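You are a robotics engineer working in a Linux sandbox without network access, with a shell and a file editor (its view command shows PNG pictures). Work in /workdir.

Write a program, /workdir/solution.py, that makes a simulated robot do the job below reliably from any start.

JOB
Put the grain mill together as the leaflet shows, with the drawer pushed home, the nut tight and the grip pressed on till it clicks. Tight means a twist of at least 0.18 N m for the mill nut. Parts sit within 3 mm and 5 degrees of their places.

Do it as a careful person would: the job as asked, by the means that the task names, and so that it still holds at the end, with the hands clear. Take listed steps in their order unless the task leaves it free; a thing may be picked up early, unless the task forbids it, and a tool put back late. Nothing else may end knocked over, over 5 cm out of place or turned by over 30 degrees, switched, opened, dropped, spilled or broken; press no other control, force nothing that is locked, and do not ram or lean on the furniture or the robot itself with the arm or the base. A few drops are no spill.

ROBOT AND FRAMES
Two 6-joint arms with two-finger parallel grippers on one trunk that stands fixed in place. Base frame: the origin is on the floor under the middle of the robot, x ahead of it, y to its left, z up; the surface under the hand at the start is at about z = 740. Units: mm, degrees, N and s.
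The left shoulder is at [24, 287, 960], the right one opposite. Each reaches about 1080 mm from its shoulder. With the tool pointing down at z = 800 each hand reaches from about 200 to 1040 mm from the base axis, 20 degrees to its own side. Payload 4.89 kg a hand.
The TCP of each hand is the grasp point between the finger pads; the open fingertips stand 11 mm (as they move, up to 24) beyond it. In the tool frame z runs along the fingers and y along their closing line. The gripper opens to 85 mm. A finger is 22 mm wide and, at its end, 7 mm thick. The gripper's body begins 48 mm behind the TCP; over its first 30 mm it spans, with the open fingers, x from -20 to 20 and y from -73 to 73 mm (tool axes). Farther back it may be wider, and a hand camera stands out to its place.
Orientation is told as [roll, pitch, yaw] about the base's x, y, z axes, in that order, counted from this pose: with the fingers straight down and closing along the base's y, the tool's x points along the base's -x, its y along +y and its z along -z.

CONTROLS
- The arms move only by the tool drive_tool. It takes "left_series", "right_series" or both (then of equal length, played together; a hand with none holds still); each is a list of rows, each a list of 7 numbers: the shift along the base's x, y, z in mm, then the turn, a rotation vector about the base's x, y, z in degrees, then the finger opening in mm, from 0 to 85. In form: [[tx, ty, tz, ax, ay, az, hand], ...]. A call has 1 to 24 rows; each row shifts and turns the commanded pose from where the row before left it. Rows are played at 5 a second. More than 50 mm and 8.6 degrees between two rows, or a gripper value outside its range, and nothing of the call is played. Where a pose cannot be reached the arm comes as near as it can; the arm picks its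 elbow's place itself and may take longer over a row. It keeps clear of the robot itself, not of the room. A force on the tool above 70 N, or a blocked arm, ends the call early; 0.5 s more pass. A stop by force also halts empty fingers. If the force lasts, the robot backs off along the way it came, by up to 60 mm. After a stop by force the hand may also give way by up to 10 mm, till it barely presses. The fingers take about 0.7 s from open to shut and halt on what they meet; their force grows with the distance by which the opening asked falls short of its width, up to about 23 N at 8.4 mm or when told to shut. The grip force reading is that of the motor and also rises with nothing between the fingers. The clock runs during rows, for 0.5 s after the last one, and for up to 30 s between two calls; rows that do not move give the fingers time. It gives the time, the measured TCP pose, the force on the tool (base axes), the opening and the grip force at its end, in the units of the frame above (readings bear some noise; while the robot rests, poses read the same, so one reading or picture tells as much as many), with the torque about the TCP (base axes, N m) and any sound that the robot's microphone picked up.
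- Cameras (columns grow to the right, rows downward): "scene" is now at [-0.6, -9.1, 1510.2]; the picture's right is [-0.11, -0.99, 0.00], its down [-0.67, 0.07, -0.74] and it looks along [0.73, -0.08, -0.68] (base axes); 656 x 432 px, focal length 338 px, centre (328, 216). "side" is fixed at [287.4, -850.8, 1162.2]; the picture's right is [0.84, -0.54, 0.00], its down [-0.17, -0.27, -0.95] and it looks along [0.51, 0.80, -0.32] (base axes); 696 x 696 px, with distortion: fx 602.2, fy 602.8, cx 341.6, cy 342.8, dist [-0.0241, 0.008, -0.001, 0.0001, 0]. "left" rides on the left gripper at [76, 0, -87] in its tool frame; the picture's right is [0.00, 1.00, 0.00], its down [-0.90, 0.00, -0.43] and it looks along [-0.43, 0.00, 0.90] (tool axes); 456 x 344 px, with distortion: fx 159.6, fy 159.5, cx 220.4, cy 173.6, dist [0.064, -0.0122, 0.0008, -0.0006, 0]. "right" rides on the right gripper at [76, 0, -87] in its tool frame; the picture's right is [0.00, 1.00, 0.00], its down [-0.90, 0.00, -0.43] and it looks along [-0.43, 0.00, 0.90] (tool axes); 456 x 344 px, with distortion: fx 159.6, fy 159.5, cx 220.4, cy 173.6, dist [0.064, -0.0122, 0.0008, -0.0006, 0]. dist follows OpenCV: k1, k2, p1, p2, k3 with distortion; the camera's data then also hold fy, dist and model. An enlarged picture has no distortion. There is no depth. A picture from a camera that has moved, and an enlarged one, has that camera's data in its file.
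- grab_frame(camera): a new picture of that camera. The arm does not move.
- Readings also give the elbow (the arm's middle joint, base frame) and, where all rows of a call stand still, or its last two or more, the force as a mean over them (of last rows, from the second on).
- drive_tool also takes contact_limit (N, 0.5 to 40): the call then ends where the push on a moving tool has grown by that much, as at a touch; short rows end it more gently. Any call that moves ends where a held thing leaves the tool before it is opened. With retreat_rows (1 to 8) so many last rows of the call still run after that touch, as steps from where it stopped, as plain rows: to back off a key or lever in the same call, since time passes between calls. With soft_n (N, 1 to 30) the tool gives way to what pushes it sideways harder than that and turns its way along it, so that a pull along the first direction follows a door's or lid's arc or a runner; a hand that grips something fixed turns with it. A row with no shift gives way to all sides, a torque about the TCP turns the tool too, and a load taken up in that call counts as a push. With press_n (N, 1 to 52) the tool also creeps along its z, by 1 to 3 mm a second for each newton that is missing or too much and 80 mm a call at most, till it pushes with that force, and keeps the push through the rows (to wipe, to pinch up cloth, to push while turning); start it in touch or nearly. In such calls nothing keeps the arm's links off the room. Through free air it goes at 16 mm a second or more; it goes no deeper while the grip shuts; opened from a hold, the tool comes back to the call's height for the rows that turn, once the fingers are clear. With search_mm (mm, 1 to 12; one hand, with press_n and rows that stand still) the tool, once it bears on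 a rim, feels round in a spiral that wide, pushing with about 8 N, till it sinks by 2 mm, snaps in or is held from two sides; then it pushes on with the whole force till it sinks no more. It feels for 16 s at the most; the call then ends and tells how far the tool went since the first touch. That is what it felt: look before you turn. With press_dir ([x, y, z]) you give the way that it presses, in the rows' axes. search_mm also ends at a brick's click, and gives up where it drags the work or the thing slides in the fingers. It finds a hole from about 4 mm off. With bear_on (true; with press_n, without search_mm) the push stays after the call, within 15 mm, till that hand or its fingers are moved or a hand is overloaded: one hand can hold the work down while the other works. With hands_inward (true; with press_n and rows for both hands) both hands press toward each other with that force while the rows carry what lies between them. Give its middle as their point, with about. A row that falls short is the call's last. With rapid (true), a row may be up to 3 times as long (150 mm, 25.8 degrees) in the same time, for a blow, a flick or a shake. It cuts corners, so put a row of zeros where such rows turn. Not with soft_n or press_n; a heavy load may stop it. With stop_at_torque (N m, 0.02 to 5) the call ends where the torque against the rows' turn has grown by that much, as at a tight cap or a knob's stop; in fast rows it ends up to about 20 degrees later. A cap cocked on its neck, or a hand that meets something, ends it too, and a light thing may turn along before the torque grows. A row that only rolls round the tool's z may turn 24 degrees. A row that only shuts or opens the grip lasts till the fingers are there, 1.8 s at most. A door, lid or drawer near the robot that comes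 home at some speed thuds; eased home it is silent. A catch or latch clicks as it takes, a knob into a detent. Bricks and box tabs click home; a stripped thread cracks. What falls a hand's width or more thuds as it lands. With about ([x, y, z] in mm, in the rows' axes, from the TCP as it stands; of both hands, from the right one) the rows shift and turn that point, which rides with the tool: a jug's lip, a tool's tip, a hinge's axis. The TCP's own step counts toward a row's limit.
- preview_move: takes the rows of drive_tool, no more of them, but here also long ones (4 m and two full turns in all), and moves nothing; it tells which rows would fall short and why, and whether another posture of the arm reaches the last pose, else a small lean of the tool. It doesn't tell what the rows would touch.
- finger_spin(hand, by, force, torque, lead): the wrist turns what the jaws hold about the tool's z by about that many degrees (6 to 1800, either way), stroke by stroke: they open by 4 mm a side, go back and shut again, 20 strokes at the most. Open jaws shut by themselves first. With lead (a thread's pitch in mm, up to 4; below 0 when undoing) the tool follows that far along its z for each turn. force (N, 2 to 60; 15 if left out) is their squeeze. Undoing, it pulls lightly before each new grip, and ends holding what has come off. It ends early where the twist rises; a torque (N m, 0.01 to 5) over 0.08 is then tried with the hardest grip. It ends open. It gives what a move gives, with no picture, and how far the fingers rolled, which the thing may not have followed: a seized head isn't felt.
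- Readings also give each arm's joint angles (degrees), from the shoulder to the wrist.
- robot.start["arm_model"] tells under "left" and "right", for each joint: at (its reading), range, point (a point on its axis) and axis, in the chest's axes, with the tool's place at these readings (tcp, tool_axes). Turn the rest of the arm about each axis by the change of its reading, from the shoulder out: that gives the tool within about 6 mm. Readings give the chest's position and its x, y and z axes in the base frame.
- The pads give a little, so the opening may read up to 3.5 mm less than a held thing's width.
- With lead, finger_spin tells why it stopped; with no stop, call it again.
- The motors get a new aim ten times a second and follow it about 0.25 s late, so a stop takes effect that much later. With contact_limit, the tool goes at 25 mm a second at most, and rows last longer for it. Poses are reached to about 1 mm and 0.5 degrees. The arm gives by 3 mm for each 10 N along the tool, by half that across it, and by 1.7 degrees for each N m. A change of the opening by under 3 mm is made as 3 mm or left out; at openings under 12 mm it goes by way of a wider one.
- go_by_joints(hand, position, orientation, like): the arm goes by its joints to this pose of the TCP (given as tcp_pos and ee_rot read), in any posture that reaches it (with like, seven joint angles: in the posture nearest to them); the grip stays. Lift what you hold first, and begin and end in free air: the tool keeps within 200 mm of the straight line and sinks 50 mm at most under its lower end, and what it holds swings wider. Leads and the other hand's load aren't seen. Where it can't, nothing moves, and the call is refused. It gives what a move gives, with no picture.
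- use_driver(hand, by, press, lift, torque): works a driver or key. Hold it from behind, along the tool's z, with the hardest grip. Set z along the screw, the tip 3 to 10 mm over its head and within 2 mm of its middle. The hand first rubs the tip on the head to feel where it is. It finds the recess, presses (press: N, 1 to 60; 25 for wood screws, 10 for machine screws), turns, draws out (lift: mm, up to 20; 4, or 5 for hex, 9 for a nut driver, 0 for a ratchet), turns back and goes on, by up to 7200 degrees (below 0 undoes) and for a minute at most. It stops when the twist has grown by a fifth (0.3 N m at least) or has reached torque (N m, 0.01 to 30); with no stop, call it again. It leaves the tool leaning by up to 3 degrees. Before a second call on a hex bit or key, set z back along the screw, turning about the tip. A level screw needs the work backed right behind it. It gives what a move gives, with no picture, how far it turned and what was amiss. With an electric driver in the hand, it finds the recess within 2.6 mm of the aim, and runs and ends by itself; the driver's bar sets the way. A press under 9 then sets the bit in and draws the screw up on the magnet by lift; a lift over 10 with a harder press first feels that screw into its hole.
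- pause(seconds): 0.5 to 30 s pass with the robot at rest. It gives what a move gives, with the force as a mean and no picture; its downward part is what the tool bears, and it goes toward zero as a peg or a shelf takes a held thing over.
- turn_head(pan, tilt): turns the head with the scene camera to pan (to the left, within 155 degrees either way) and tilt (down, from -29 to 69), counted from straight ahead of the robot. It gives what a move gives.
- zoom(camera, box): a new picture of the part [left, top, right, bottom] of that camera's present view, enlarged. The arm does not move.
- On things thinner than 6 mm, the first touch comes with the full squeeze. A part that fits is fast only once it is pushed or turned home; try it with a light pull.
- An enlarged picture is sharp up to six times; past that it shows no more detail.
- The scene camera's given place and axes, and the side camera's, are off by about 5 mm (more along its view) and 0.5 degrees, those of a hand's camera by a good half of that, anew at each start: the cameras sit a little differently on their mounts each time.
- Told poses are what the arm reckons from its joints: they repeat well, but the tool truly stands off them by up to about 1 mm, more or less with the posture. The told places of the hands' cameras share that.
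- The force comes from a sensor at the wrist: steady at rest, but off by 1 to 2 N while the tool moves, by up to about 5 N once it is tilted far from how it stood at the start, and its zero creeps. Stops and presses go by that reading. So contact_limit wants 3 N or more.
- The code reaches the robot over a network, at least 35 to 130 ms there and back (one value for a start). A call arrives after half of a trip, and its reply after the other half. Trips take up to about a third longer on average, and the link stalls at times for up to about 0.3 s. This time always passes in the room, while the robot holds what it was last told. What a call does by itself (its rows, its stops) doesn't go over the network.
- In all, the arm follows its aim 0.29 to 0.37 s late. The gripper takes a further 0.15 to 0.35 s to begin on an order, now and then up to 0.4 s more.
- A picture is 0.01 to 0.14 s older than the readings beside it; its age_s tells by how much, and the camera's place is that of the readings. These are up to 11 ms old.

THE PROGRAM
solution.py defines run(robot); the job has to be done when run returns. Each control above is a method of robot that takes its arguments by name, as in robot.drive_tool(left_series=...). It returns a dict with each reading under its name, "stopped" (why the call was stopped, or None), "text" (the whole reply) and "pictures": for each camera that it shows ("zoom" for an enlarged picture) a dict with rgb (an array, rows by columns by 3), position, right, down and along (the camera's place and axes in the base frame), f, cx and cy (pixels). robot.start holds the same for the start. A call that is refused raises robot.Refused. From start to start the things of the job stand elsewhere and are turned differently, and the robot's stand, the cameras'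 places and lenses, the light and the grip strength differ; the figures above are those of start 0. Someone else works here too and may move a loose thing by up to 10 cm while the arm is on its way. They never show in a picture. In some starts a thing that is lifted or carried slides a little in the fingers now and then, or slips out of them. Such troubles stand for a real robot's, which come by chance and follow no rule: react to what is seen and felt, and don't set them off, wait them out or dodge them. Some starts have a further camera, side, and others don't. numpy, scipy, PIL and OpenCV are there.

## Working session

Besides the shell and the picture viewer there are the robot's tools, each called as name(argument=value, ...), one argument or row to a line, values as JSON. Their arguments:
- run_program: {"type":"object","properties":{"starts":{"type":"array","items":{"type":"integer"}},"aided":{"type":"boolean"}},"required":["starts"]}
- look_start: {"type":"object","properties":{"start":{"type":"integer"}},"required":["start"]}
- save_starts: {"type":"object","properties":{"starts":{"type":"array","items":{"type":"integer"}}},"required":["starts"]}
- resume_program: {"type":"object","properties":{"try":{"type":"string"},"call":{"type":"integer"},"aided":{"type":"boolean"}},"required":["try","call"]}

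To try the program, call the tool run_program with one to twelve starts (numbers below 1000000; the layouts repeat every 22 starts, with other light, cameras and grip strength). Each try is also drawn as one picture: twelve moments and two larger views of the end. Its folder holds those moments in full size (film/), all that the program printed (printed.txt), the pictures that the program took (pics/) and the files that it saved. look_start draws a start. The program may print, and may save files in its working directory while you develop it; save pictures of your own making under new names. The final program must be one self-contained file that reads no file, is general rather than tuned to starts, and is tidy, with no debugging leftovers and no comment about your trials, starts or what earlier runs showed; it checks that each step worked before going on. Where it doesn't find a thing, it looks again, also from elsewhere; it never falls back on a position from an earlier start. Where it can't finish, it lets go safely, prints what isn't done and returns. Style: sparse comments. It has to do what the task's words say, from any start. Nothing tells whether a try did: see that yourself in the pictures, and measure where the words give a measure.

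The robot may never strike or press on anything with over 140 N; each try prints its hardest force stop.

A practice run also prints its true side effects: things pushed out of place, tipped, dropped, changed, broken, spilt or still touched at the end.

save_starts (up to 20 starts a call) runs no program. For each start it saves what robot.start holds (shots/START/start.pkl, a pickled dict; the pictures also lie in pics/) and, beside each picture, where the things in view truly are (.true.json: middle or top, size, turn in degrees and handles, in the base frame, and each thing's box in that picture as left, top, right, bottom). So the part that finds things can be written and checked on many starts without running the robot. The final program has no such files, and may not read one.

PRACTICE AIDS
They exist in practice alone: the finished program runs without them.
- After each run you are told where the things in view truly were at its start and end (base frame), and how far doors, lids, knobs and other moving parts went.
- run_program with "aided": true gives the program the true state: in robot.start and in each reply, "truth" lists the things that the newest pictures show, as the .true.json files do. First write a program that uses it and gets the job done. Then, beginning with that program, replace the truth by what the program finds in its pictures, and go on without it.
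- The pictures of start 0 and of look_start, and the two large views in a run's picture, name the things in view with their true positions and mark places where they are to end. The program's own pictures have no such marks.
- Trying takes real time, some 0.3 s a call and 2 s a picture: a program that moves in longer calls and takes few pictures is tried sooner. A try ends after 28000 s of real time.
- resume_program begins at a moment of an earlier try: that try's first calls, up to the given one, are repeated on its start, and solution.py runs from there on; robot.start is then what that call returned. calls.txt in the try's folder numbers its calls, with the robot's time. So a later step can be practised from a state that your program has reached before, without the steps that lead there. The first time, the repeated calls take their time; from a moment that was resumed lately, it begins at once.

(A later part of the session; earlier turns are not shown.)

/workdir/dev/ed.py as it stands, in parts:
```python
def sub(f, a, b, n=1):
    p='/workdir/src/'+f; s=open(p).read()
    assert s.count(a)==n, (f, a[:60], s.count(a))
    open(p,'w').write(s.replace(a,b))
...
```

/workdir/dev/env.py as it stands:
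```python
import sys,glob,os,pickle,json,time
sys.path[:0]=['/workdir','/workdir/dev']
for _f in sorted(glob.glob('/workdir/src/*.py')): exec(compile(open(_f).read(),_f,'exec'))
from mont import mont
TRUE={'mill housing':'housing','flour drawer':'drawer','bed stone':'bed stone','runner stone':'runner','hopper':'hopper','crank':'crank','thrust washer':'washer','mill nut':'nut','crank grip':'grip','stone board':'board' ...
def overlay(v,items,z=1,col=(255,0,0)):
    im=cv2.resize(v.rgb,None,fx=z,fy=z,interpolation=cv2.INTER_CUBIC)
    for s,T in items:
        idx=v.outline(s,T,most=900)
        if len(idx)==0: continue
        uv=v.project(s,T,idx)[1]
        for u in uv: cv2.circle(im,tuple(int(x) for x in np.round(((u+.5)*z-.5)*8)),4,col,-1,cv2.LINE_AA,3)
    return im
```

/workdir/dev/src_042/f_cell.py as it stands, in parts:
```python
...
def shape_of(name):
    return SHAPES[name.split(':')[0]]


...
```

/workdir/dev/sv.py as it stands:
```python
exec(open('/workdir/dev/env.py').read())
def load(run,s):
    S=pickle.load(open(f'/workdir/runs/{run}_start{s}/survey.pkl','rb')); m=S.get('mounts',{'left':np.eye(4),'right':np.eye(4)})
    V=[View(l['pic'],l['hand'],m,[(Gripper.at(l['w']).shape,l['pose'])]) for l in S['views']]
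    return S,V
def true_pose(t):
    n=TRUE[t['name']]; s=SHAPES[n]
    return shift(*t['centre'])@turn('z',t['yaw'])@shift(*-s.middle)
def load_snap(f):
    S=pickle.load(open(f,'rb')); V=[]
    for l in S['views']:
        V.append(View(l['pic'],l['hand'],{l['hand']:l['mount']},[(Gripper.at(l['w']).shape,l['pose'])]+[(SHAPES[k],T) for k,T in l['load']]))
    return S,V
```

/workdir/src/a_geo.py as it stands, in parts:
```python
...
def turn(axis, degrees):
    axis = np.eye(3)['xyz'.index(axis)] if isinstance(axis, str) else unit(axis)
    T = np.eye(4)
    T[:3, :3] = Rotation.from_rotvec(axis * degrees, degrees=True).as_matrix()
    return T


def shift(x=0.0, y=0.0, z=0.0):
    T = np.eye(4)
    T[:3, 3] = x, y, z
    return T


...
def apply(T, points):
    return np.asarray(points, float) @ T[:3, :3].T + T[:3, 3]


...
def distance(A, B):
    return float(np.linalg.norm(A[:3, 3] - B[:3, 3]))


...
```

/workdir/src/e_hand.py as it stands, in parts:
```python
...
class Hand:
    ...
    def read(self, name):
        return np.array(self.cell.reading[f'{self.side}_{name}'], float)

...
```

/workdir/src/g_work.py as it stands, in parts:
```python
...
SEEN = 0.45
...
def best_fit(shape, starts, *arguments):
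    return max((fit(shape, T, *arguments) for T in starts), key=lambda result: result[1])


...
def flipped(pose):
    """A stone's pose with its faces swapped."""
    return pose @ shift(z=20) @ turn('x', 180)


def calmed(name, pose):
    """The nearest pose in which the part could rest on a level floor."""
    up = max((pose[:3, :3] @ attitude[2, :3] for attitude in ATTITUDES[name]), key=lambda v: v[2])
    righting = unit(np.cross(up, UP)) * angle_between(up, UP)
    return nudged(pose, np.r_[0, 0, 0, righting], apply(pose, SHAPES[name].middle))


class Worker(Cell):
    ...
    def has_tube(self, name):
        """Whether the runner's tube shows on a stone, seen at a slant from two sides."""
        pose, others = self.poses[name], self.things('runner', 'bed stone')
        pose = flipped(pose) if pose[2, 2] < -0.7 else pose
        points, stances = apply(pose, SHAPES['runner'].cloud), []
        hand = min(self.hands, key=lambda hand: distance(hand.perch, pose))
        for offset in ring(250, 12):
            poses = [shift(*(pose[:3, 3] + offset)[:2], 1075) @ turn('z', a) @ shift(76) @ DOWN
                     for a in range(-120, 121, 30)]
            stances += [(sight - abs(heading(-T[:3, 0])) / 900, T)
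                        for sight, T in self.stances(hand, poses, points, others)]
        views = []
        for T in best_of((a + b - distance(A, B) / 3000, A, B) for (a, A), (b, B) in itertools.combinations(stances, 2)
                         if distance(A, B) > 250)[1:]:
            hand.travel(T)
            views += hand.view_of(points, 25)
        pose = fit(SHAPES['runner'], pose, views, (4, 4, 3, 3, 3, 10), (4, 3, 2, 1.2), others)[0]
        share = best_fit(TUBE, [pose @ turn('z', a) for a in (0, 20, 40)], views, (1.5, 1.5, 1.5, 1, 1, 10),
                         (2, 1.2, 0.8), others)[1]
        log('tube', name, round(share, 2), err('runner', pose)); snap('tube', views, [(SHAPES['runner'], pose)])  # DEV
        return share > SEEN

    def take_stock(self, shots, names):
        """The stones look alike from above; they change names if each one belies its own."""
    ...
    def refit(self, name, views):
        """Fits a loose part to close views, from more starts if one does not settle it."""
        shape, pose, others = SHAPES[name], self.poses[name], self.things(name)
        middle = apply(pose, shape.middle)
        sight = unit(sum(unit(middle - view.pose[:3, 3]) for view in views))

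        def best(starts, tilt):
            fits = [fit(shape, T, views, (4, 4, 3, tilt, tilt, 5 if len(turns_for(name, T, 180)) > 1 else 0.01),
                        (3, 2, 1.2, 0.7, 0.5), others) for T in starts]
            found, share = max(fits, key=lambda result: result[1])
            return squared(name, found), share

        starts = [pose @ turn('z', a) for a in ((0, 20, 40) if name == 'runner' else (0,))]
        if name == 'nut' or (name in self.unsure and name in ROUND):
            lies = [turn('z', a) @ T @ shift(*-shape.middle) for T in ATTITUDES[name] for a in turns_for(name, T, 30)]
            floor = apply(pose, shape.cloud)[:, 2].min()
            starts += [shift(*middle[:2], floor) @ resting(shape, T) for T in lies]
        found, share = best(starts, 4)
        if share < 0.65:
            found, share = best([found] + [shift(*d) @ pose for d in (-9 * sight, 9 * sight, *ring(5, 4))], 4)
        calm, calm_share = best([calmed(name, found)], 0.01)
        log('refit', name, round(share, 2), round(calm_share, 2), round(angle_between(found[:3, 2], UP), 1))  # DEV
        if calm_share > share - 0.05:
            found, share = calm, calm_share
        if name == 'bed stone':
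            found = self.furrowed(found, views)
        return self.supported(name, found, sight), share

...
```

View /tmp/m.png

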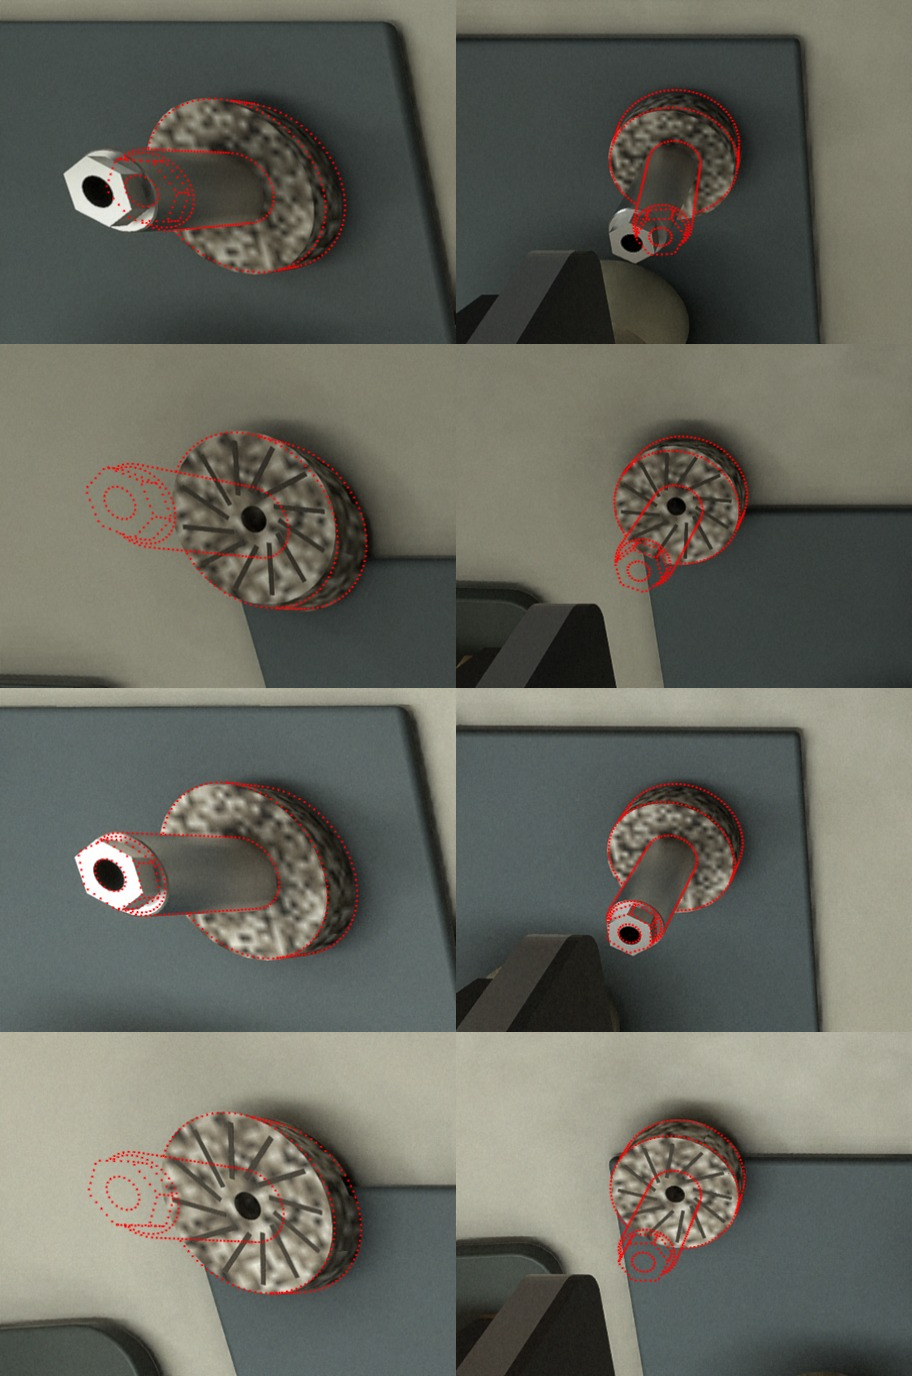

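```bash
cd /workdir && export OMP_NUM_THREADS=1 && cat > dev/t_tube.py <<'E'
exec(open('/workdir/dev/sv.py').read())
import glob,time
for f in sorted(glob.glob('/workdir/runs/046_start*/snap_*_tube.pkl')):
    S,V=load_snap(f); P=S['poses']
    others=[(shape_of(n),T) for n,T in P.items() if n not in('runner','bed stone')]
    name=min([n for n in('runner','bed stone') if n in P],key=lambda n:distance(P[n],S['fit'][0]))
    pose=P[name]; pose=flipped(pose) if pose[2,2]<-0.7 else pose
    t=time.time()
    level=calmed('runner',pose); level[:3,3]+=apply(pose,(0,0,20))-apply(level,(0,0,20))
    starts=[pose]+[shift(z=z)@level for z in(-7,0,7)]
    out=[]
    for T in starts:
        p,s=fit(SHAPES['runner'],T,V,(4,4,3,3,3,10),(4,3,2,1.2),others)
        sh=best_fit(TUBE,[p@turn('z',a) for a in(0,20,40)],V,(1.5,1.5,1.5,1,1,10),(2,1.2,0.8),others)[1]
        out.append((round(s,2),round(sh,2)))
    print(f[-32:],name,[(float(a),float(b)) for a,b in out],round(time.time()-t,1))
E
python dev/t_tube.py; sed -n 60,140p runs/046_start17/log.txt | cut -c1-170
```

```text
ns/046_start17/snap_005_tube.pkl bed stone [(0.56, 0.32), (0.68, 0.54), (0.79, 0.8), (0.8, 0.8)] 0.3
ns/046_start17/snap_006_tube.pkl runner [(0.5, 0.22), (0.52, 0.29), (0.5, 0.21), (0.44, 0.14)] 0.3
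ns/046_start17/snap_007_tube.pkl bed stone [(0.57, 0.32), (0.68, 0.55), (0.8, 0.8), (0.81, 0.8)] 0.3
ns/046_start17/snap_025_tube.pkl bed stone [(0.32, 0.08), (0.37, 0.03), (0.39, 0.03), (0.36, 0.04)] 0.2
ns/046_start17/snap_026_tube.pkl runner [(0.51, 0.23), (0.53, 0.32), (0.52, 0.23), (0.48, 0.14)] 0.3
ns/046_start17/snap_027_tube.pkl bed stone [(0.31, 0.15), (0.36, 0.03), (0.39, 0.03), (0.35, 0.04)] 0.2
ns/046_start17/snap_034_tube.pkl bed stone [(0.5, 0.2), (0.51, 0.23), (0.5, 0.19), (0.44, 0.1)] 0.3
ns/046_start17/snap_035_tube.pkl runner [(0.49, 0.52), (0.5, 0.6), (0.48, 0.52), (0.45, 0.45)] 0.3
ns/046_start21/snap_005_tube.pkl bed stone [(0.79, 0.82), (0.58, 0.49), (0.79, 0.82), (0.84, 0.82)] 0.3
ns/046_start21/snap_006_tube.pkl runner [(0.57, 0.3), (0.55, 0.35), (0.58, 0.3), (0.59, 0.26)] 0.3
ns/046_start21/snap_007_tube.pkl bed stone [(0.78, 0.83), (0.58, 0.47), (0.77, 0.83), (0.84, 0.83)] 0.3
 257.7 furrows 1 0.012
 257.7 study bed stone 0.65 0.71 moved [-1.9 -6.4  0. ] tilt 180.0 ERR[ 65.2 148.    2. ] yaw-27.0 t12
 260.0 refit bed stone 0.62 0.58 172.4
 260.0 furrows 1 0.012
 260.0 study bed stone 0.58 0.75 moved [-2.4 -5.7 -0. ] tilt 180.0 ERR[ 64.6 148.7   2. ] yaw-27.0 t12
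 260.0 plan bed stone WayAside 8.9 left (array([ 0.22, -0.73, -0.64]), array([-5.,  0.,  8.]), 1.0)
 267.5 feel [  5.8 -19.  -16.7] None [576.4 301.2 773.1] [-0.6  0.3 -1.4] 74.4
 269.8 feel [ 1.5 -4.6 -8.3] None [578.  296.2 765.6] [-0.6 -1.2  0.6] 74.4
 272.0 closed bed stone 58.0 27.8 [-1.5  2.8  6.4] [-0.   1.1 -1.1]
 273.9 lifted 58.0 [-0.2 -0.4 -5.6] [-0.12 -0.06 -0.01]
 273.9 load bed stone 0.87 [-1.03  0.06  0.39] [-0.   0.4  0. ] ERR[ 65.  145.9  24.7] yaw-27.5 t12
 284.4 feel [ -0.   -0.  -44.4] stopped in row 12 [494.5 440.3 776.7] [0.5 1.3 0.5] 58.0
 287.1 feel [ -0.  -0. -16.] stopped in row 6  [494.7 440.4 776.8] [ 0.3  1.6 -0.8] 58.0
 290.3 put down bed stone [488.82 440.47 767.02] askew 60 tool [-0.94 -0.   -0.34] [-0.1  0.2  1.9]
 308.6 still housing 0.62 ERR[-0.3  0.3  0.8] yaw-0.2 t0
 308.6 still board:1 0.78 ERR[-0.1 -0.4 -4.4] yaw-180.0 t0
 308.6 still board:2 0.76 ERR[-0.4  0.1 -0.4] yaw180.0 t0
 308.6 still leaflet 0.62 ERR[ 1.1 -1.1 -0.9] yaw0.2 t0
 308.6 still hopper 0.53 ERR[ 0.5  0.9 -0.2] yaw14.1 t0
 308.6 still runner 0.46 ERR[   5.2 -296.2   28.5] yaw176.7 t106
 308.6 still bed stone 0.0 ERR[-35.8 301.4  16.1] yaw-78.6 t12
 308.6 find bed stone 0.23 ERR[ 167.2 -269.6   10. ] yaw175.0 t12
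 308.6 still rests 0.46 
 308.6 still crank 0.35 ERR[ 2.2 -1.2 -3.3] yaw-3.2 t8
 308.6 find crank 0.43 ERR[ -13.6 -121.9  -11.1] yaw-157.9 t8
 308.6 still nut 0.7 ERR[-0.2 -0.9  0. ] yaw179.0 t0
 308.6 still grip 0.71 ERR[ 0.4 -1.5 -0.1] yaw-127.8 t78
 308.6 still washer 0.67 ERR[ 1.2 -2.6 -0.4] yaw87.9 t0
 344.3 tube bed stone 0.08 ERR[-54.7   4.4  27.7] yaw-13.6 t106
 351.4 tube runner 0.23 ERR[   4.7 -294.5   28.7] yaw-179.8 t106
 359.1 tube bed stone 0.15 ERR[-53.9   4.6  28.6] yaw-11.4 t106
 363.8 refit bed stone 0.51 0.5 53.4
 363.8 furrows 0 0.005
 363.8 study bed stone 0.5 0.65 moved [-0.8 -6.8 -3.1] tilt 90.0 ERR[-36.6 294.6  13. ] yaw62.6 t12
 368.4 refit bed stone 0.53 0.57 91.8
 368.4 furrows 0 0.015
 368.4 study bed stone 0.57 0.71 moved [ 2.2 -6.8 -3.1] tilt 90.0 ERR[-33.6 294.7  13. ] yaw67.0 t12
 368.4 plan bed stone Way 0.2 left (array([-0.73, -0.19, -0.66]), array([-11.,  -0.,  23.]), 0.0)
 368.4 plan bed stone WayAside 0.2 left (array([-0.73, -0.19, -0.66]), array([-11.,  -0.,  23.]), 0.0)
 375.3 refit bed stone 0.44 0.38 97.6
 375.3 furrows 0 0.009
 375.3 study bed stone 0.44 0.52 moved [-1.2  1.   0.8] tilt 82.4 ERR[-34.7 295.6  13.8] yaw-113.4 t12
 375.3 SETBACK the bed stone is not where it was
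 376.5 STATE setback185 185
 400.9 still housing 0.5 ERR[ 1.  -0.4  0.8] yaw-0.5 t0
 400.9 still board:1 0.76 ERR[ 0.7 -1.2 -4.6] yaw-180.0 t0
 400.9 still board:2 0.76 ERR[-1.4  0.4 -0.3] yaw179.9 t0
 400.9 still leaflet 0.57 ERR[ 1.9 -0.2 -1.2] yaw0.5 t0
 400.9 still hopper 0.55 ERR[-0.4  0.8  0.3] yaw12.4 t0
 400.9 still runner 0.31 ERR[   5.7 -295.6   28.5] yaw172.6 t106
 400.9 find runner 0.39 ERR[-27.2   1.9  20.5] yaw151.6 t106
 400.9 still rests 0.43 
 400.9 still crank 0.09 ERR[ -14.4 -120.4  -11.1] yaw-159.7 t8
 400.9 find crank 0.59 ERR[ 2.7 -1.4 -3.2] yaw-0.8 t8
 400.9 still nut 0.64 ERR[ 0.8 -0.5  0. ] yaw178.6 t0
 400.9 still grip 0.71 ERR[ 1.9 -0.7 -0.1] yaw-127.9 t78
 400.9 still washer 0.65 ERR[ 0.9 -1.  -0.3] yaw88.2 t0
 400.9 find bed stone 0.52 ERR[-0.3 -4.6 -6. ] yaw63.0 t12
 455.9 rummage bed stone 0.52 ERR[-2.6 -2.3 -6. ] yaw-111.2 t12 180
 455.9 rummage bed stone 0.27 ERR[ -4.  303.   18.3] yaw76.9 t12 80
 491.7 tube bed stone 0.2 ERR[   5.  -296.4   27.4] yaw-49.2 t106
 499.4 tube runner 0.52 ERR[-24.9  -1.1  16.3] yaw150.1 t106
 505.5 refit bed stone 0.77 0.57 166.9
 505.5 furrows 1 0.261
 505.5 study bed stone 0.77 0.82 moved [ 2.7  2.8 -1.5] tilt 13.1 ERR[0.1 0.5 0.6] yaw-113.9 t12
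 509.9 refit bed stone 0.73 0.49 167.5
 509.9 furrows 1 0.261
 509.9 study bed stone 0.73 0.79 moved [ 2.7  3.  -1.4] tilt 12.5 ERR[0.1 0.6 0.6] yaw-111.2 t12
 509.9 plan bed stone Way 0.2 left (array([-0.48, -0.2 , -0.86]), array([-11.,  -0.,  23.]), 0.0)
 515.5 refit bed stone 0.78 0.57 11.7
 515.5 furrows 0 0.306
 515.5 study bed stone 0.78 0.81 moved [0.3 0.  0.1] tilt 11.7 ERR[0.4 0.6 0.7] yaw-110.1 t12
 517.8 refit bed stone 0.8 0.62 11.3
 517.8 furrows 0 0.314
 517.8 study bed stone 0.8 0.86 moved [ 0.2 -0.   0.3] tilt 11.3 ERR[0.3 0.6 1. ] yaw-110.7 t12
 523.0 notch [ 0.05  0.    0.    0.02  0.57 -0.03] [0.5  0.   0.   0.57 0.81 0.79] [0.49 0.06 0.16 0.58 0.82 0.79]
 523.0 slot [ 0.05  0.    0.    0.02  0.57 -0.03] ERR[0.3 0.6 1. ] yaw0.6 t12
 523.0 plan bed stone Way 0.2 left (array([ 0.26, -0.65, -0.71]), array([-11.,  -0.,  23.]), 0.0)
 527.4 refit bed stone 0.71 0.6 11.0
 527.4 furrows 0 0.315
 527.4 study bed stone 0.71 0.84 moved [ 0.   0.1 -0.8] tilt 11.0 ERR[0.4 0.8 0.1] yaw-0.2 t12
```

```bash
cd /workdir && python - <<'E'
exec(open('dev/ed.py').read())
sub('g_work.py',"""        pose = fit(SHAPES['runner'], pose, views, (4, 4, 3, 3, 3, 10), (4, 3, 2, 1.2), others)[0]
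""","""        starts = [pose] + [shift(z=z) @ calmed('runner', pose, (0, 0, 20)) for z in (0, 7)]
        pose = best_fit(SHAPES['runner'], starts, views, (4, 4, 3, 3, 3, 10), (4, 3, 2, 1.2), others)[0]
""")
sub('g_work.py',"""def calmed(name, pose):
    \"\"\"The nearest pose in which the part could rest on a level floor.\"\"\"""","""def calmed(name, pose, pivot):
    \"\"\"The nearest pose in which the part could rest on a level floor, turned about a point of its own.\"\"\"""")
sub('g_work.py',"""np.r_[0, 0, 0, righting], apply(pose, SHAPES[name].middle))""","""np.r_[0, 0, 0, righting], apply(pose, pivot))""")
sub('g_work.py',"""best([calmed(name, found)], 0.01)""","""best([calmed(name, found, shape.middle)], 0.01)""")
sub('g_work.py',"""        return share > SEEN

    def take_stock""","""        return share > 0.5

    def take_stock""")
E
grep -n "calmed" src/*.py; awk '$1>600 && $1<1720' runs/046_start21/log.txt | grep -v -E "still|refit|STATE" | cut -c1-175 | head -120
```

```text
src/g_work.py:58:def calmed(name, pose, pivot):
src/g_work.py:156:        starts = [pose] + [shift(z=z) @ calmed('runner', pose, (0, 0, 20)) for z in (0, 7)]
src/g_work.py:193:        calm, calm_share = best([calmed(name, found, shape.middle)], 0.01)
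 602.5 feel [  0.  -0. -26.] None [ 506.5 -287.7  777.5] [-0.2  0.   0.7] 48.4
 605.2 feel [ -0.3   0.6 -11.6] stopped in row 10 [ 507.1 -286.9  768.9] [-0.1 -0.1  0.9] 48.4
 608.2 closed nut 27.7 35.2 [ 0.1 -1.1  3.2] [1.  0.1 0.5]
 610.1 lifted 27.7 [-0.2 -0.6 -0.2] [ 0.09 -0.04 -0.02]
 610.1 load nut 0.77 [-0.05 -1.79  0.11] [-0.9 -0.1  0. ] ERR[1.2 0.2 0.4] yaw-17.6 t0
 620.0 HEARD thud
 620.0 LOST nut [562.  51. 981.]
 620.0 SETBACK the nut slipped out of the fingers
 649.0 find nut 0.0 
 673.0 rummage nut 0.0  False
 673.0 rummage nut 0.5 ERR[ 0.5 -0.6 -1.2] yaw175.5 t180 178
 692.8 study nut 0.81 0.86 moved [ 0.2  1.4 -0.3] tilt 180.0 ERR[ 0.7  0.9 -0. ] yaw103.0 t180
 697.4 study nut 0.77 0.85 moved [ 0.1  1.5 -0.3] tilt 180.0 ERR[ 0.6  0.9 -0. ] yaw103.0 t180
 697.4 plan nut Way inf None None
 703.3 study nut 0.81 0.86 moved [ 0.  -0.1 -0. ] tilt 180.0 ERR[ 0.6  0.8 -0. ] yaw103.0 t180
 707.9 study nut 0.77 0.86 moved [-0. -0. -0.] tilt 180.0 ERR[ 0.6  0.9 -0. ] yaw103.0 t180
 707.9 plan nut Way inf None None
 707.9 plan nut WayAside inf None None
 707.9 plan nut WayAside inf None None
 707.9 SETBACK the nut cannot be reached
 735.0 find nut 0.09 ERR[ 15.5  61.7 -63. ] yaw78.1 t180
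 762.2 rummage nut 0.05 ERR[  7.5  48.5 -61.5] yaw-170.4 t180 97
 762.2 rummage nut 0.3 ERR[-10.7  -2.4 -10.7] yaw150.2 t180 47
 778.4 study nut 0.67 0.83 moved [ 0.1  2.  -4.8] tilt 180.0 ERR[-10.6  -0.4 -21.2] yaw103.0 t180
 782.9 study nut 0.4 0.45 moved [ 1.9  0.1 -2.8] tilt 44.0 ERR[ -8.8  -2.3 -19.1] yaw26.6 t180
 782.9 SETBACK the nut is not where it was
 806.1 find nut 0.0 
 831.7 rummage nut 0.0  False
 831.7 rummage nut 0.38 ERR[ 5.3  2.9 -0.7] yaw-80.2 t180 76
 843.9 study nut 0.72 0.8 moved [-6.7 -1.9 -2. ] tilt 0.0 ERR[-1.3  1.   0.5] yaw-78.8 t180
 849.3 study nut 0.55 0.61 moved [-1.8 -2.7 -9.7] tilt 44.0 ERR[ 3.5  0.2 -7.1] yaw68.5 t180
 849.3 plan nut Way inf None None
 856.3 study nut 0.78 0.86 moved [-3.1  0.6  7.6] tilt 180.0 ERR[0.4 0.7 0.5] yaw102.9 t180
 860.9 study nut 0.73 0.85 moved [-3.   0.9  7.6] tilt 180.0 ERR[0.5 1.  0.5] yaw103.0 t180
 860.9 plan nut Way inf None None
 860.9 plan nut WayAside inf None None
 860.9 plan nut WayAside inf None None
 860.9 SETBACK the nut cannot be reached
 888.8 find nut 0.0 
 912.9 rummage nut 0.0  False
 912.9 rummage nut 0.28 ERR[ 1.9 13.3 27.4] yaw-88.8 t180 108
 912.9 SETBACK the nut is not to be seen
 946.7 find nut 0.09 ERR[ 15.5  61.6 -62.7] yaw78.7 t180
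 973.9 rummage nut 0.05 ERR[ 13.2  65.9 -66.3] yaw-177.2 t180 90
 973.9 rummage nut 0.51 ERR[ 0.8 -0.4 -0.8] yaw0.8 t180 179
 990.2 study nut 0.81 0.85 moved [-0.3  1.2  0.1] tilt 180.0 ERR[0.5 0.8 0.5] yaw103.0 t180
 994.8 study nut 0.77 0.86 moved [-0.3  1.3  0.1] tilt 180.0 ERR[0.5 0.9 0.5] yaw103.0 t180
 994.8 plan nut Way inf None None
1000.9 study nut 0.81 0.86 moved [ 0.1 -0.3  0. ] tilt 180.0 ERR[0.6 0.7 0.5] yaw103.0 t180
1005.4 study nut 0.75 0.86 moved [ 0.1 -0.   0. ] tilt 180.0 ERR[0.6 0.9 0.5] yaw103.0 t180
1005.4 plan nut Way inf None None
1005.4 plan nut WayAside inf None None
1005.4 plan nut WayAside inf None None
1005.4 SETBACK the nut cannot be reached
1030.4 find nut 0.0 
1056.0 rummage nut 0.0  False
1056.0 rummage nut 0.28 ERR[-12.2  -4.   25.1] yaw114.6 t180 74
1056.0 SETBACK the nut is not to be seen
1090.3 find nut 0.0 
1114.2 rummage nut 0.0  False
1114.2 rummage nut 0.53 ERR[ 0.6 -0.5 -1. ] yaw167.2 t180 177
1133.6 study nut 0.81 0.86 moved [-0.2  1.4 -0.5] tilt 180.0 ERR[0.4 0.9 0.5] yaw103.0 t180
1138.2 study nut 0.76 0.87 moved [-0.   1.7 -0.5] tilt 180.0 ERR[0.6 1.1 0.5] yaw103.0 t180
1138.2 plan nut Way inf None None
1144.2 study nut 0.81 0.86 moved [-0.1 -0.6  0. ] tilt 180.0 ERR[0.5 0.6 0.5] yaw103.0 t180
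1148.7 study nut 0.75 0.86 moved [-0.1 -0.3  0. ] tilt 180.0 ERR[0.5 0.9 0.5] yaw103.0 t180
1148.7 plan nut Way inf None None
1148.7 plan nut WayAside inf None None
1148.7 plan nut WayAside inf None None
1148.7 SETBACK the nut cannot be reached
1152.0 plan washer WayAside 4.5 left (array([-0.,  0., -1.]), array([ 0., -0., 27.]), 3.3)
1158.1 study washer 0.96 0.94 moved [-0.1  1.3 -0.2] tilt 0.0 ERR[0.7 1.  0.5] yaw89.6 t0
1160.3 study washer 0.9 0.94 moved [-0.2  1.4 -0.2] tilt 0.0 ERR[0.6 1.1 0.5] yaw89.6 t0
1160.3 plan washer WayAside 4.5 left (array([-0.,  0., -1.]), array([ 0., -0., 27.]), 3.3)
1164.9 feel [ -0.   0. -26.] None [625.8 -11.  961.7] [-0.3  0.2  0.2] 37.8
1166.8 feel [-0.2  0.1 -6. ] None [625.9 -10.8 955.7] [-0.8  0.2  0.1] 37.8
1168.4 closed washer 7.4 35.9 [-2.2  0.2  1.5] [0.  0.  0.5]
1171.3 SETBACK the washer was not between the fingers
1196.2 find nut 0.1 ERR[ 15.2  61.9 -62.6] yaw77.6 t180
1222.8 rummage nut 0.05 ERR[  7.1  62.2 -59.9] yaw77.3 t180 90
1222.8 rummage nut 0.53 ERR[ 0.6  0.2 -0. ] yaw-11.4 t180 179
1222.8 find washer 0.32 ERR[  88.   -36.6 -177.2] yaw-117.6 t0
1283.2 rummage washer 0.33 ERR[ -89.7   42.9 -177.2] yaw66.0 t0 90
1283.2 rummage washer 0.0 ERR[ -47.2 -130.4 -188.3] yaw67.0 t0 100
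1283.2 plan crank WayAside 2.6 right (array([-0.,  0., -1.]), array([ 0., -0., 24.]), 1.3)
1317.4 study crank 0.63 0.7 moved [ 0.4  0.5 -0.2] tilt 0.0 ERR[ 0.9 -0.5  0.5] yaw-0.0 t0
1320.0 study crank 0.6 0.69 moved [0.1 0.7 0.4] tilt 0.0 ERR[ 0.6 -0.2  1. ] yaw0.0 t0
1320.0 plan crank WayAside 2.5 right (array([-0.,  0., -1.]), array([ 0., -0., 24.]), 1.3)
1328.2 feel [ -0.   0. -26.] None [626.3 -12.  951.4] [-0.6 -0.2  0.8] 48.8
1330.2 feel [-0.4  0.4 -6.1] None [625.5 -11.4 945.2] [-0.6 -0.7  0.4] 48.8
1331.6 closed crank 30.8 36.0 [-0.4 -0.5  0.6] [-0.5  0.3 -0.1]
1334.0 lifted 30.8 [-0.5 -0.5 -1.8] [ 0.09 -0.1   0.02]
1334.0 load crank 0.56 [ 0.26 -0.82  1.84] [-8.3 -4.5 -0.5] ERR[-0.6 -0.8 -0.4] yaw0.6 t0
1348.1 feel [ -0.   -0.  -45.2] stopped in row 12 [ 489.2 -429.   771.6] [-0.4 -0.7 -1.3] 30.8
1350.8 feel [ -0.  -0. -16.] stopped in row 6  [ 488.7 -429.1  771.6] [-0.4 -0.3 -1.5] 30.8
1353.9 put down crank [ 486.29 -428.31  745.85] askew 0 tool [-0.14  0.09 -0.99] [-0.2 -0.5  3.8]
1353.9 plan hopper WayAside 3.1 right (array([-0.,  0., -1.]), array([  0.,  51., 101.]), 0.0)
1361.0 study hopper 0.79 0.85 moved [0.2 0.  0.3] tilt 0.0 ERR[ 0.9 -0.2  1. ] yaw-107.4 t0
1363.4 study hopper 0.78 0.85 moved [ 0.2 -0.   0.3] tilt 0.0 ERR[ 0.9 -0.3  1.1] yaw-107.4 t0
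1363.4 plan hopper WayAside 3.1 right (array([ 0.,  0., -1.]), array([  0.,  51., 101.]), 0.0)
1370.8 feel [  0.   0. -26.] None [574.8 -17.3 929.1] [-0.1 -0.3  0.3] 24.6
1372.8 feel [ 0.3  0.1 -6.1] None [575.6 -17.5 923.5] [-0.3 -0.1  0.5] 24.6
1374.3 closed hopper 2.0 30.7 [-0.7  1.7  1.1] [0.5 0.1 0.7]
1381.4 lifted 2.0 [-0.5 -0.3 -2.8] [0.03 0.03 0.02]
1381.4 load hopper 0.7 [-1.75 -0.47  0.3 ] [0.6 0.5 0. ] ERR[ 0.7 -0.5  1.5] yaw-104.5 t1
1389.8 feel [ -0.   -0.  -44.2] stopped in row 12 [ 429.7 -107.   842.1] [-0.1 -0.3 -1.4] 2.0
1392.6 feel [ -0.  -0. -16.] stopped in row 6  [ 429.5 -106.3  842.4] [-0.4 -0.7 -1.7] 2.0
1395.7 put down hopper [480.23 -99.84 740.88] askew 0 tool [ 0.01 -0.01 -1.  ] [ 0.8 -0.5  0.5]
1406.2 study nut 0.85 0.9 moved [-0.2  0.8 -0.2] tilt 180.0 ERR[0.4 1.  0.5] yaw-11.4 t180
1410.7 study nut 0.82 0.87 moved [-0.3  0.6 -0.2] tilt 180.0 ERR[0.3 0.9 0.5] yaw103.0 t180
1410.7 plan nut WayAside 12.2 left (array([ 0.32, -0.56, -0.77]), array([-4.,  0., 15.]), 1.7)
1424.1 study nut 0.81 0.86 moved [-0.6 -0.   0. ] tilt 180.0 ERR[-0.3  0.9  0.5] yaw103.0 t180
1426.7 study nut 0.78 0.83 moved [-0.1 -0.4  0. ] tilt 180.0 ERR[0.2 0.5 0.5] yaw103.0 t180
1426.7 plan nut WayAside 12.1 left (array([ 0.32, -0.56, -0.77]), array([-4.,  0., 15.]), 1.7)
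1437.9 feel [  8.4 -14.5 -19.9] None [587.5  45.9 850.7] [-1.2  0.1  0.5] 44.1
1440.2 feel [ 2.2 -3.1 -9.6] stopped in row 9  [588.4  44.4 844.8] [-1.5 -0.1  1. ] 44.5
1443.2 closed nut 30.0 35.5 [-1.   0.4  0.5] [-1.1  1.6  0.4]
1445.2 lifted 30.0 [-1.1  0.1 -0.8] [-0.03 -0.21  0.06]
1445.2 load nut 0.82 [-0.2   0.26 -1.  ] [ 0.1 -0.4 -0.1] ERR[0.2 1.1 0.7] yaw103.0 t180
1455.9 feel [ -0.   -0.  -45.8] stopped in row 12 [614.2 428.6 767.2] [-1.1 -0.8  2.2] 30.0
```

```bash
cd /workdir && awk '$1>1455 && $1<2100' runs/046_start21/log.txt | grep -v -E "still|refit|STATE" | cut -c1-175 | head -90; grep -n -E "drawer height|feel" runs/043_start21/log.txt | head -24 | cut -c1-150
```

```text
1455.9 feel [ -0.   -0.  -45.8] stopped in row 12 [614.2 428.6 767.2] [-1.1 -0.8  2.2] 30.0
1458.8 feel [ -0.  -0. -16.] stopped in row 6  [614.  428.8 767.2] [-1.4 -0.5  2. ] 30.0
1461.7 put down nut [606.22 435.7  754.33] askew 80 tool [-0.66  0.56 -0.5 ] [-0.4  0.2  1.1]
1479.6 find nut 0.59 ERR[0.4 1.3 0.8] yaw92.9 t90
1479.6 find washer 0.77 ERR[1.3 0.1 3.5] yaw96.2 t5
1509.1 plan hopper Way 1.2 right (array([ 0., -0., -1.]), array([  0.,  51., 101.]), 0.0)
1514.8 study hopper 0.67 0.77 moved [ 0.1  0.  -0.1] tilt 0.0 ERR[ 0.1 -0.9  0.2] yaw-105.1 t0
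1517.3 study hopper 0.7 0.78 moved [ 0.3  0.2 -0.1] tilt 0.0 ERR[ 0.3 -0.7  0.2] yaw-105.1 t0
1517.3 plan hopper Way 1.2 right (array([ 0.,  0., -1.]), array([  0.,  51., 101.]), 0.0)
1524.4 feel [  0.   0. -26.] None [ 481.2 -151.   847.7] [-0.3 -0.2  0.6] 25.0
1526.3 feel [-1.   0.3 -6.6] None [ 480.  -151.1  840.5] [-0.4 -0.4  0.7] 25.0
1527.9 closed hopper 4.3 33.5 [ 0.1 -0.5  0.7] [-0.3 -0.5 -0.6]
1529.9 lifted 4.3 [-0.4 -0.3 -2.4] [-0.09 -0.06  0.  ]
1529.9 load hopper 0.7 [-1.75 -2.37 -0.13] [ 0.5 -0.1  0. ] ERR[ 0.5 -0.9  0.9] yaw-103.1 t0
1539.7 mill housing 0.83 [-0.2 -0.6  0.1] -0.0 ERR[-0.1 -0.6  1.3] yaw0.5 t0
1539.7 tip 0.61 [-0.4   0.13 -0.06]
1542.0 load hopper 0.71 [-0.01 -0.05  0.02] [0.1 0.1 0. ] ERR[ 0.3 -0.9  1. ] yaw-102.5 t0
1553.9 feel [  -0.    -0.  -119.3] None [619.4 -61.2 928.3] [-0.3 -0.3 -1.9] 4.3
1556.6 feel [-0.  -0.  -9.7] stopped in row 10 [619.8 -61.8 921.7] [-0.4 -0.1 -1.4] 4.3
1559.7 feel [-0.  -0.  -5.1] stopped in row 6  [619.6 -61.8 921.5] [-0.4 -0.5 -1.6] 4.3
1559.7 bears hopper [-0.3 -0.6 -0.1] [-0.4 -0.5 -1.6]
1567.2 mill housing 0.81 [ 0.2 -0.3 -0.2] 0.0 ERR[-0.3 -0.7  1.1] yaw0.5 t0
1567.2 confirm hopper 0.75 [0.2 0.  0. ] 0.3 -0.0 ERR[ 0.7 -0.   0.7] yaw-102.5 t0
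1568.5 plan crank Way inf None None
1575.3 study crank 0.72 0.78 moved [-0.4  0.2 -3.7] tilt 5.1 ERR[ 0.6 -1.  -0.1] yaw0.4 t5
1579.5 study crank 0.74 0.82 moved [-0.2 -0.  -3.7] tilt 4.9 ERR[ 0.7 -1.2 -0. ] yaw0.4 t5
1579.5 plan crank Way inf None None
1579.5 plan crank WayAside 13.1 right (array([ 0.09, -0.  , -1.  ]), array([-32.,   0.,  25.]), 11.5)
1587.0 study crank 0.71 0.79 moved [0.1 0.5 0.4] tilt 4.6 ERR[ 0.9 -0.7  0.3] yaw0.3 t5
1589.2 study crank 0.71 0.79 moved [0.2 0.4 0.4] tilt 4.2 ERR[ 0.9 -0.8  0.4] yaw0.3 t5
1589.2 plan crank WayAside 12.8 right (array([ 0.07, -0.  , -1.  ]), array([-32.,   0.,  25.]), 11.5)
1596.5 feel [  1.9  -0.  -25.9] None [ 467.3 -453.5  775. ] [-0.5 -0.2  0.9] 34.7
1598.4 feel [ 0.3 -0.8 -6.4] None [ 468.2 -454.5  768.3] [-0.4 -0.3  0.6] 34.7
1600.0 closed crank 17.9 35.9 [-0.5 -0.1  0.6] [ 0.6 -0.3 -0.2]
1601.9 lifted 17.9 [-0.6 -0.4 -1.7] [ 0.02 -0.07  0.01]
1601.9 load crank 0.64 [ 0.28 -1.34 -0.2 ] [ 2.1 -1.6  0.2] ERR[ 0.5 -0.2  0.5] yaw0.5 t5
1612.6 feel [ -0.   -0.  -45.2] stopped in row 12 [ 482.1 -117.6  765. ] [-0.3 -0.2 -1.6] 17.9
1615.2 feel [ -0.   -0.  -15.8] stopped in row 5  [ 482.  -117.6  765.5] [-0.6 -0.1 -1.6] 17.9
1618.1 put down crank [478.56 -85.63 741.49] askew 3 tool [-0.  0. -1.] [-0.8  0.1 -2.4]
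1618.1 plan crank Way 2.6 right (array([ 0.04,  0.03, -1.  ]), array([ 0.,  0., 24.]), 1.3)
1622.5 study crank 0.68 0.77 moved [ 0.2 -1.2 -1.1] tilt 0.0 ERR[ 0.5 -0.9 -0.1] yaw-0.2 t0
1624.8 study crank 0.61 0.74 moved [-0.1 -1.  -1.1] tilt 0.0 ERR[ 0.2 -0.7 -0.1] yaw-0.2 t0
1624.8 plan crank Way 2.5 right (array([ 0., -0., -1.]), array([ 0.,  0., 24.]), 1.3)
1631.8 feel [  0.  -0. -26.] None [478.3 -87.6 770.8] [-0.3 -0.2  0.9] 49.5
1633.7 feel [-0.4  0.4 -6.6] None [478.3 -86.4 764.3] [-0.6 -0.3  1. ] 49.5
1635.8 closed crank 30.8 35.8 [-0.2  0.2  1.3] [0.4 0.8 0.2]
1637.7 lifted 30.8 [-0.7 -0.5 -2.1] [ 0.11 -0.14  0.01]
1637.7 load crank 0.58 [-0.02 -0.64 -1.06] [-1.   0.3 -1.3] ERR[ 0.9 -0.3  0.8] yaw-0.1 t0
1649.8 mill housing 0.77 [ 1.2 -0.5 -0.2] 0.1 ERR[ 0.7 -1.3  0.9] yaw0.6 t0
1649.8 hex 0.64 -1.2 ERR[ 0.1 -0.7  0.4] yaw120.0 t0
1649.8 tip 0.69 [-0.88  0.48  0.08]
1652.2 load crank 0.6 [0.38 0.37 0.3 ] [ 1.9 -0.1  0.3] ERR[ 0.2 -1.1  0.9] yaw0.4 t1
1661.0 feel [ -0.  -0. -20.] None [625.5 -11.7 951.7] [-0.8 -0.3  0.9] 30.8
1662.4 feel [ -0.   -0.  -10.5] stopped in row 4  [625.5 -11.7 951.7] [-0.4  0.  -0.9] 30.8
1666.7 feel [ -0.   -0.  -12.9] stopped in row 13 [626.2 -11.8 944.1] [ 0.  -0.4 -1.2] 30.8
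1669.6 feel [-0.  -0.  -5.5] stopped in row 6  [626.  -11.9 944. ] [-0.2 -0.2 -1.2] 30.8
1669.6 bears crank [ 0.2  0.3 -0.2] [-0.2 -0.2 -1.2]
1677.3 mill housing 0.76 [ 1.  -0.2 -0.1] -0.0 ERR[ 0.8 -1.1  0.9] yaw0.6 t0
1677.3 confirm crank 0.69 [-0.7 -0.4 -0.4] 0.5 0.1 ERR[ 0.2 -1.1  0.1] yaw0.0 t0
1677.3 plan crank Way 0.0 right (array([-0.,  0., -1.]), array([-85.,   0.,  40.]), 0.0)
1685.2 feel [ -0.   0. -26.] None [638.5 -97.3 966.6] [-0.4 -0.3  0.7] 31.6
1687.2 feel [ 0.3 -0.  -6. ] None [639.6 -97.2 960.7] [-0.2 -0.2  0.4] 31.6
1688.7 closed crank 8.2 35.8 [ 0.1 -0.3  0.6] [0.8 0.1 0.1]
1700.0 mill housing 0.69 [-0.4 -0.1  1. ] 0.0 ERR[ 0.4 -1.2  1.8] yaw0.6 t0
1700.0 confirm crank 0.65 [-0.8 -0.1 -1.1] 0.1 1.5 ERR[-0.  -1.1  0.3] yaw0.3 t0
1707.6 study washer 0.04 0.05 moved [-0.2 -0.7 11.2] tilt 90.0 ERR[-142.9 -414.6 -172.3] yaw92.3 t44
1707.6 SETBACK the washer is not where it was
1733.3 find nut 0.46 ERR[0.6 2.  0.6] yaw94.8 t90
1733.3 find washer 0.34 ERR[ -99.1  206.  -180.3] yaw-101.1 t44
1778.0 rummage washer 0.32 ERR[ -99.   128.8 -180.3] yaw-110.7 t44 90
1778.0 rummage washer 0.0 ERR[  59.5   86.3 -208.7] yaw-92.0 t44 98
1778.0 rummage washer 0.43 ERR[ 1.5 -2.5 -5.4] yaw-24.6 t44 15
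1778.0 rummage washer 0.45 ERR[ 2.  -2.5 -4.6] yaw-22.7 t44 18
1778.0 rummage washer 0.44 ERR[ 0.6 -0.9 -1.3] yaw-25.2 t44 18
1813.1 study washer 0.46 0.57 moved [ 2.4 -1.5  6.3] tilt 90.0 ERR[ 4.3 -4.   0.1] yaw-150.7 t44
1817.5 study washer 0.49 0.41 moved [ 1.   2.7 -0. ] tilt 18.0 ERR[ 3.   0.2 -6.1] yaw-23.1 t44
1817.5 SETBACK the washer is not where it was
1843.7 find nut 0.59 ERR[0.6 1.3 0.8] yaw92.9 t90
1843.7 find washer 0.33 ERR[  78.3  351.7 -189.5] yaw149.4 t44
1894.9 rummage washer 0.41 ERR[ 233.2 -223.5 -192.4] yaw61.8 t44 1
1894.9 rummage washer 0.0 ERR[  91.1  -55.8 -203.5] yaw-25.5 t44 87
1894.9 rummage washer 0.44 ERR[ 2.2 -0.7 -4. ] yaw-23.2 t44 11
1894.9 rummage washer 0.47 ERR[ 1.8 -0.3 -2.7] yaw-24.4 t44 18
1935.4 study washer 0.66 0.79 moved [ 1.4  0.4 -2.8] tilt 21.8 ERR[ 3.2  0.1 -5.5] yaw-23.6 t44
1939.7 study washer 0.66 0.59 moved [ 0.   0.6 -0.7] tilt 34.1 ERR[ 1.8  0.3 -3.4] yaw-146.7 t44
1939.7 plan washer Way 5.5 right (array([ 0.49, -0.27, -0.83]), array([ 0., -0., 25.]), 3.0)
1946.1 study washer 0.79 0.84 moved [-2.2  0.4  1. ] tilt 43.5 ERR[-0.3  0.7 -2.3] yaw-151.0 t44
1948.5 study washer 0.77 0.79 moved [-1.7 -0.   1.5] tilt 44.1 ERR[ 0.1  0.3 -1.9] yaw-152.1 t44
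1948.5 plan washer Way 5.4 right (array([ 0.46, -0.31, -0.83]), array([ 0.,  0., 20.]), 1.2)
1957.2 feel [ 12.1  -8.2 -21.5] None [612.1  -3.4 958.4] [-0.6  0.3  0.7] 42.1
18: 122.5 feel [  2.   17.3 -19.3] None [661.7 -24.6 865.2] [-1.4  0.6 -1.3] 42.5
19: 124.5 feel [ 0.9  4.4 -4.4] None [662.7 -19.9 860.9] [-1.6  0.7 -0.9] 42.5
21: 128.8 feel [-43.6   0.    0. ] None [624.2 -18.6 860.9] [13.7  0.4 -1.3] 8.2
30: 151.7 feel [  0.  -0. -26.] None [ 566.7 -191.2  801.4] [0.1 0.  0. ] 25.7
31: 153.4 feel [-0.2  0.1 -5.4] None [ 566.7 -191.2  795.9] [-0.2  0.1  0.1] 25.7
37: 172.1 feel [-0. -0. -9.] stopped in row 6  [466.7  -2.6 805.7] [ 0.6 -1.3  1.9] 8.2
38: 172.1 drawer height 5.1
39: 179.2 feel [61.8  5.3  0.1] stopped in row 12 [495.3   0.2 807.1] [1.1 0.3 2.2] 8.2
40: 187.0 feel [61.8  5.3  0.1] stopped in row 9  [484.8  -1.8 806.5] [0.8 0.2 1.6] 8.2
41: 194.0 feel [61.8  5.3  0.1] stopped in row 6  [475.    0.6 806.5] [-1.2 -0.4  2.1] 8.2
42: 200.9 feel [61.8  5.3  0.1] stopped in row 7  [477.9  -3.7 806.7] [-1.   1.4  2.2] 8.2
43: 207.9 feel [61.8  5.3  0.1] stopped in row 6  [475.    2.4 806.7] [-1.1 -0.3  3.2] 8.2
75: 344.5 feel [  0.  -0. -26.] None [482.4 376.4 794.5] [-0.2  0.2 -0.3] 26.1
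76: 346.5 feel [ 0.   0.6 -6.4] None [482.5 377.6 787.5] [-0.1  0.  -0.2] 26.1
82: 368.7 feel [-0. -0. -9.] stopped in row 14 [470.6 -48.8 801.4] [ 0.3 -0.1  0.4] 8.2
83: 368.7 drawer height -0.7
84: 377.9 feel [61.8  5.4 -0. ] None [530.3 -42.7 801.7] [-0.9 -0.1 -0.6] 8.2
85: 398.1 feel [61.7  5.4 -0. ] stopped in row 16 [536.5 -20.9 800.5] [-1.2 -0.2 -0.1] 0.0
156: 626.5 feel [ 18.7   6.8 -16.7] None [550.8 274.4 774.2] [-2.4  1.8 -1.9] 74.5
157: 628.5 feel [ 4.5  1.4 -4.2] None [555.5 275.9 769.6] [-2.6  1.7 -2.2] 74.5
161: 643.5 feel [ -0.   -0.  -44.3] stopped in row 12 [478.1 454.5 771.6] [-0.8 -0.4  1.8] 56.2
162: 646.1 feel [ -0.   -0.  -15.8] stopped in row 5  [478.3 454.4 771.5] [-1.   0.1  1.4] 56.2
195: 730.3 feel [ -1.  -23.5 -11.1] None [476.2 439.7 788.9] [ 0.  -0.5  2.3] 78.4
196: 733.6 feel [  4.   16.9 -15.4] stopped in row 14 [478.1 447.3 780.3] [ 0.2 -1.   1.7] 78.4
```

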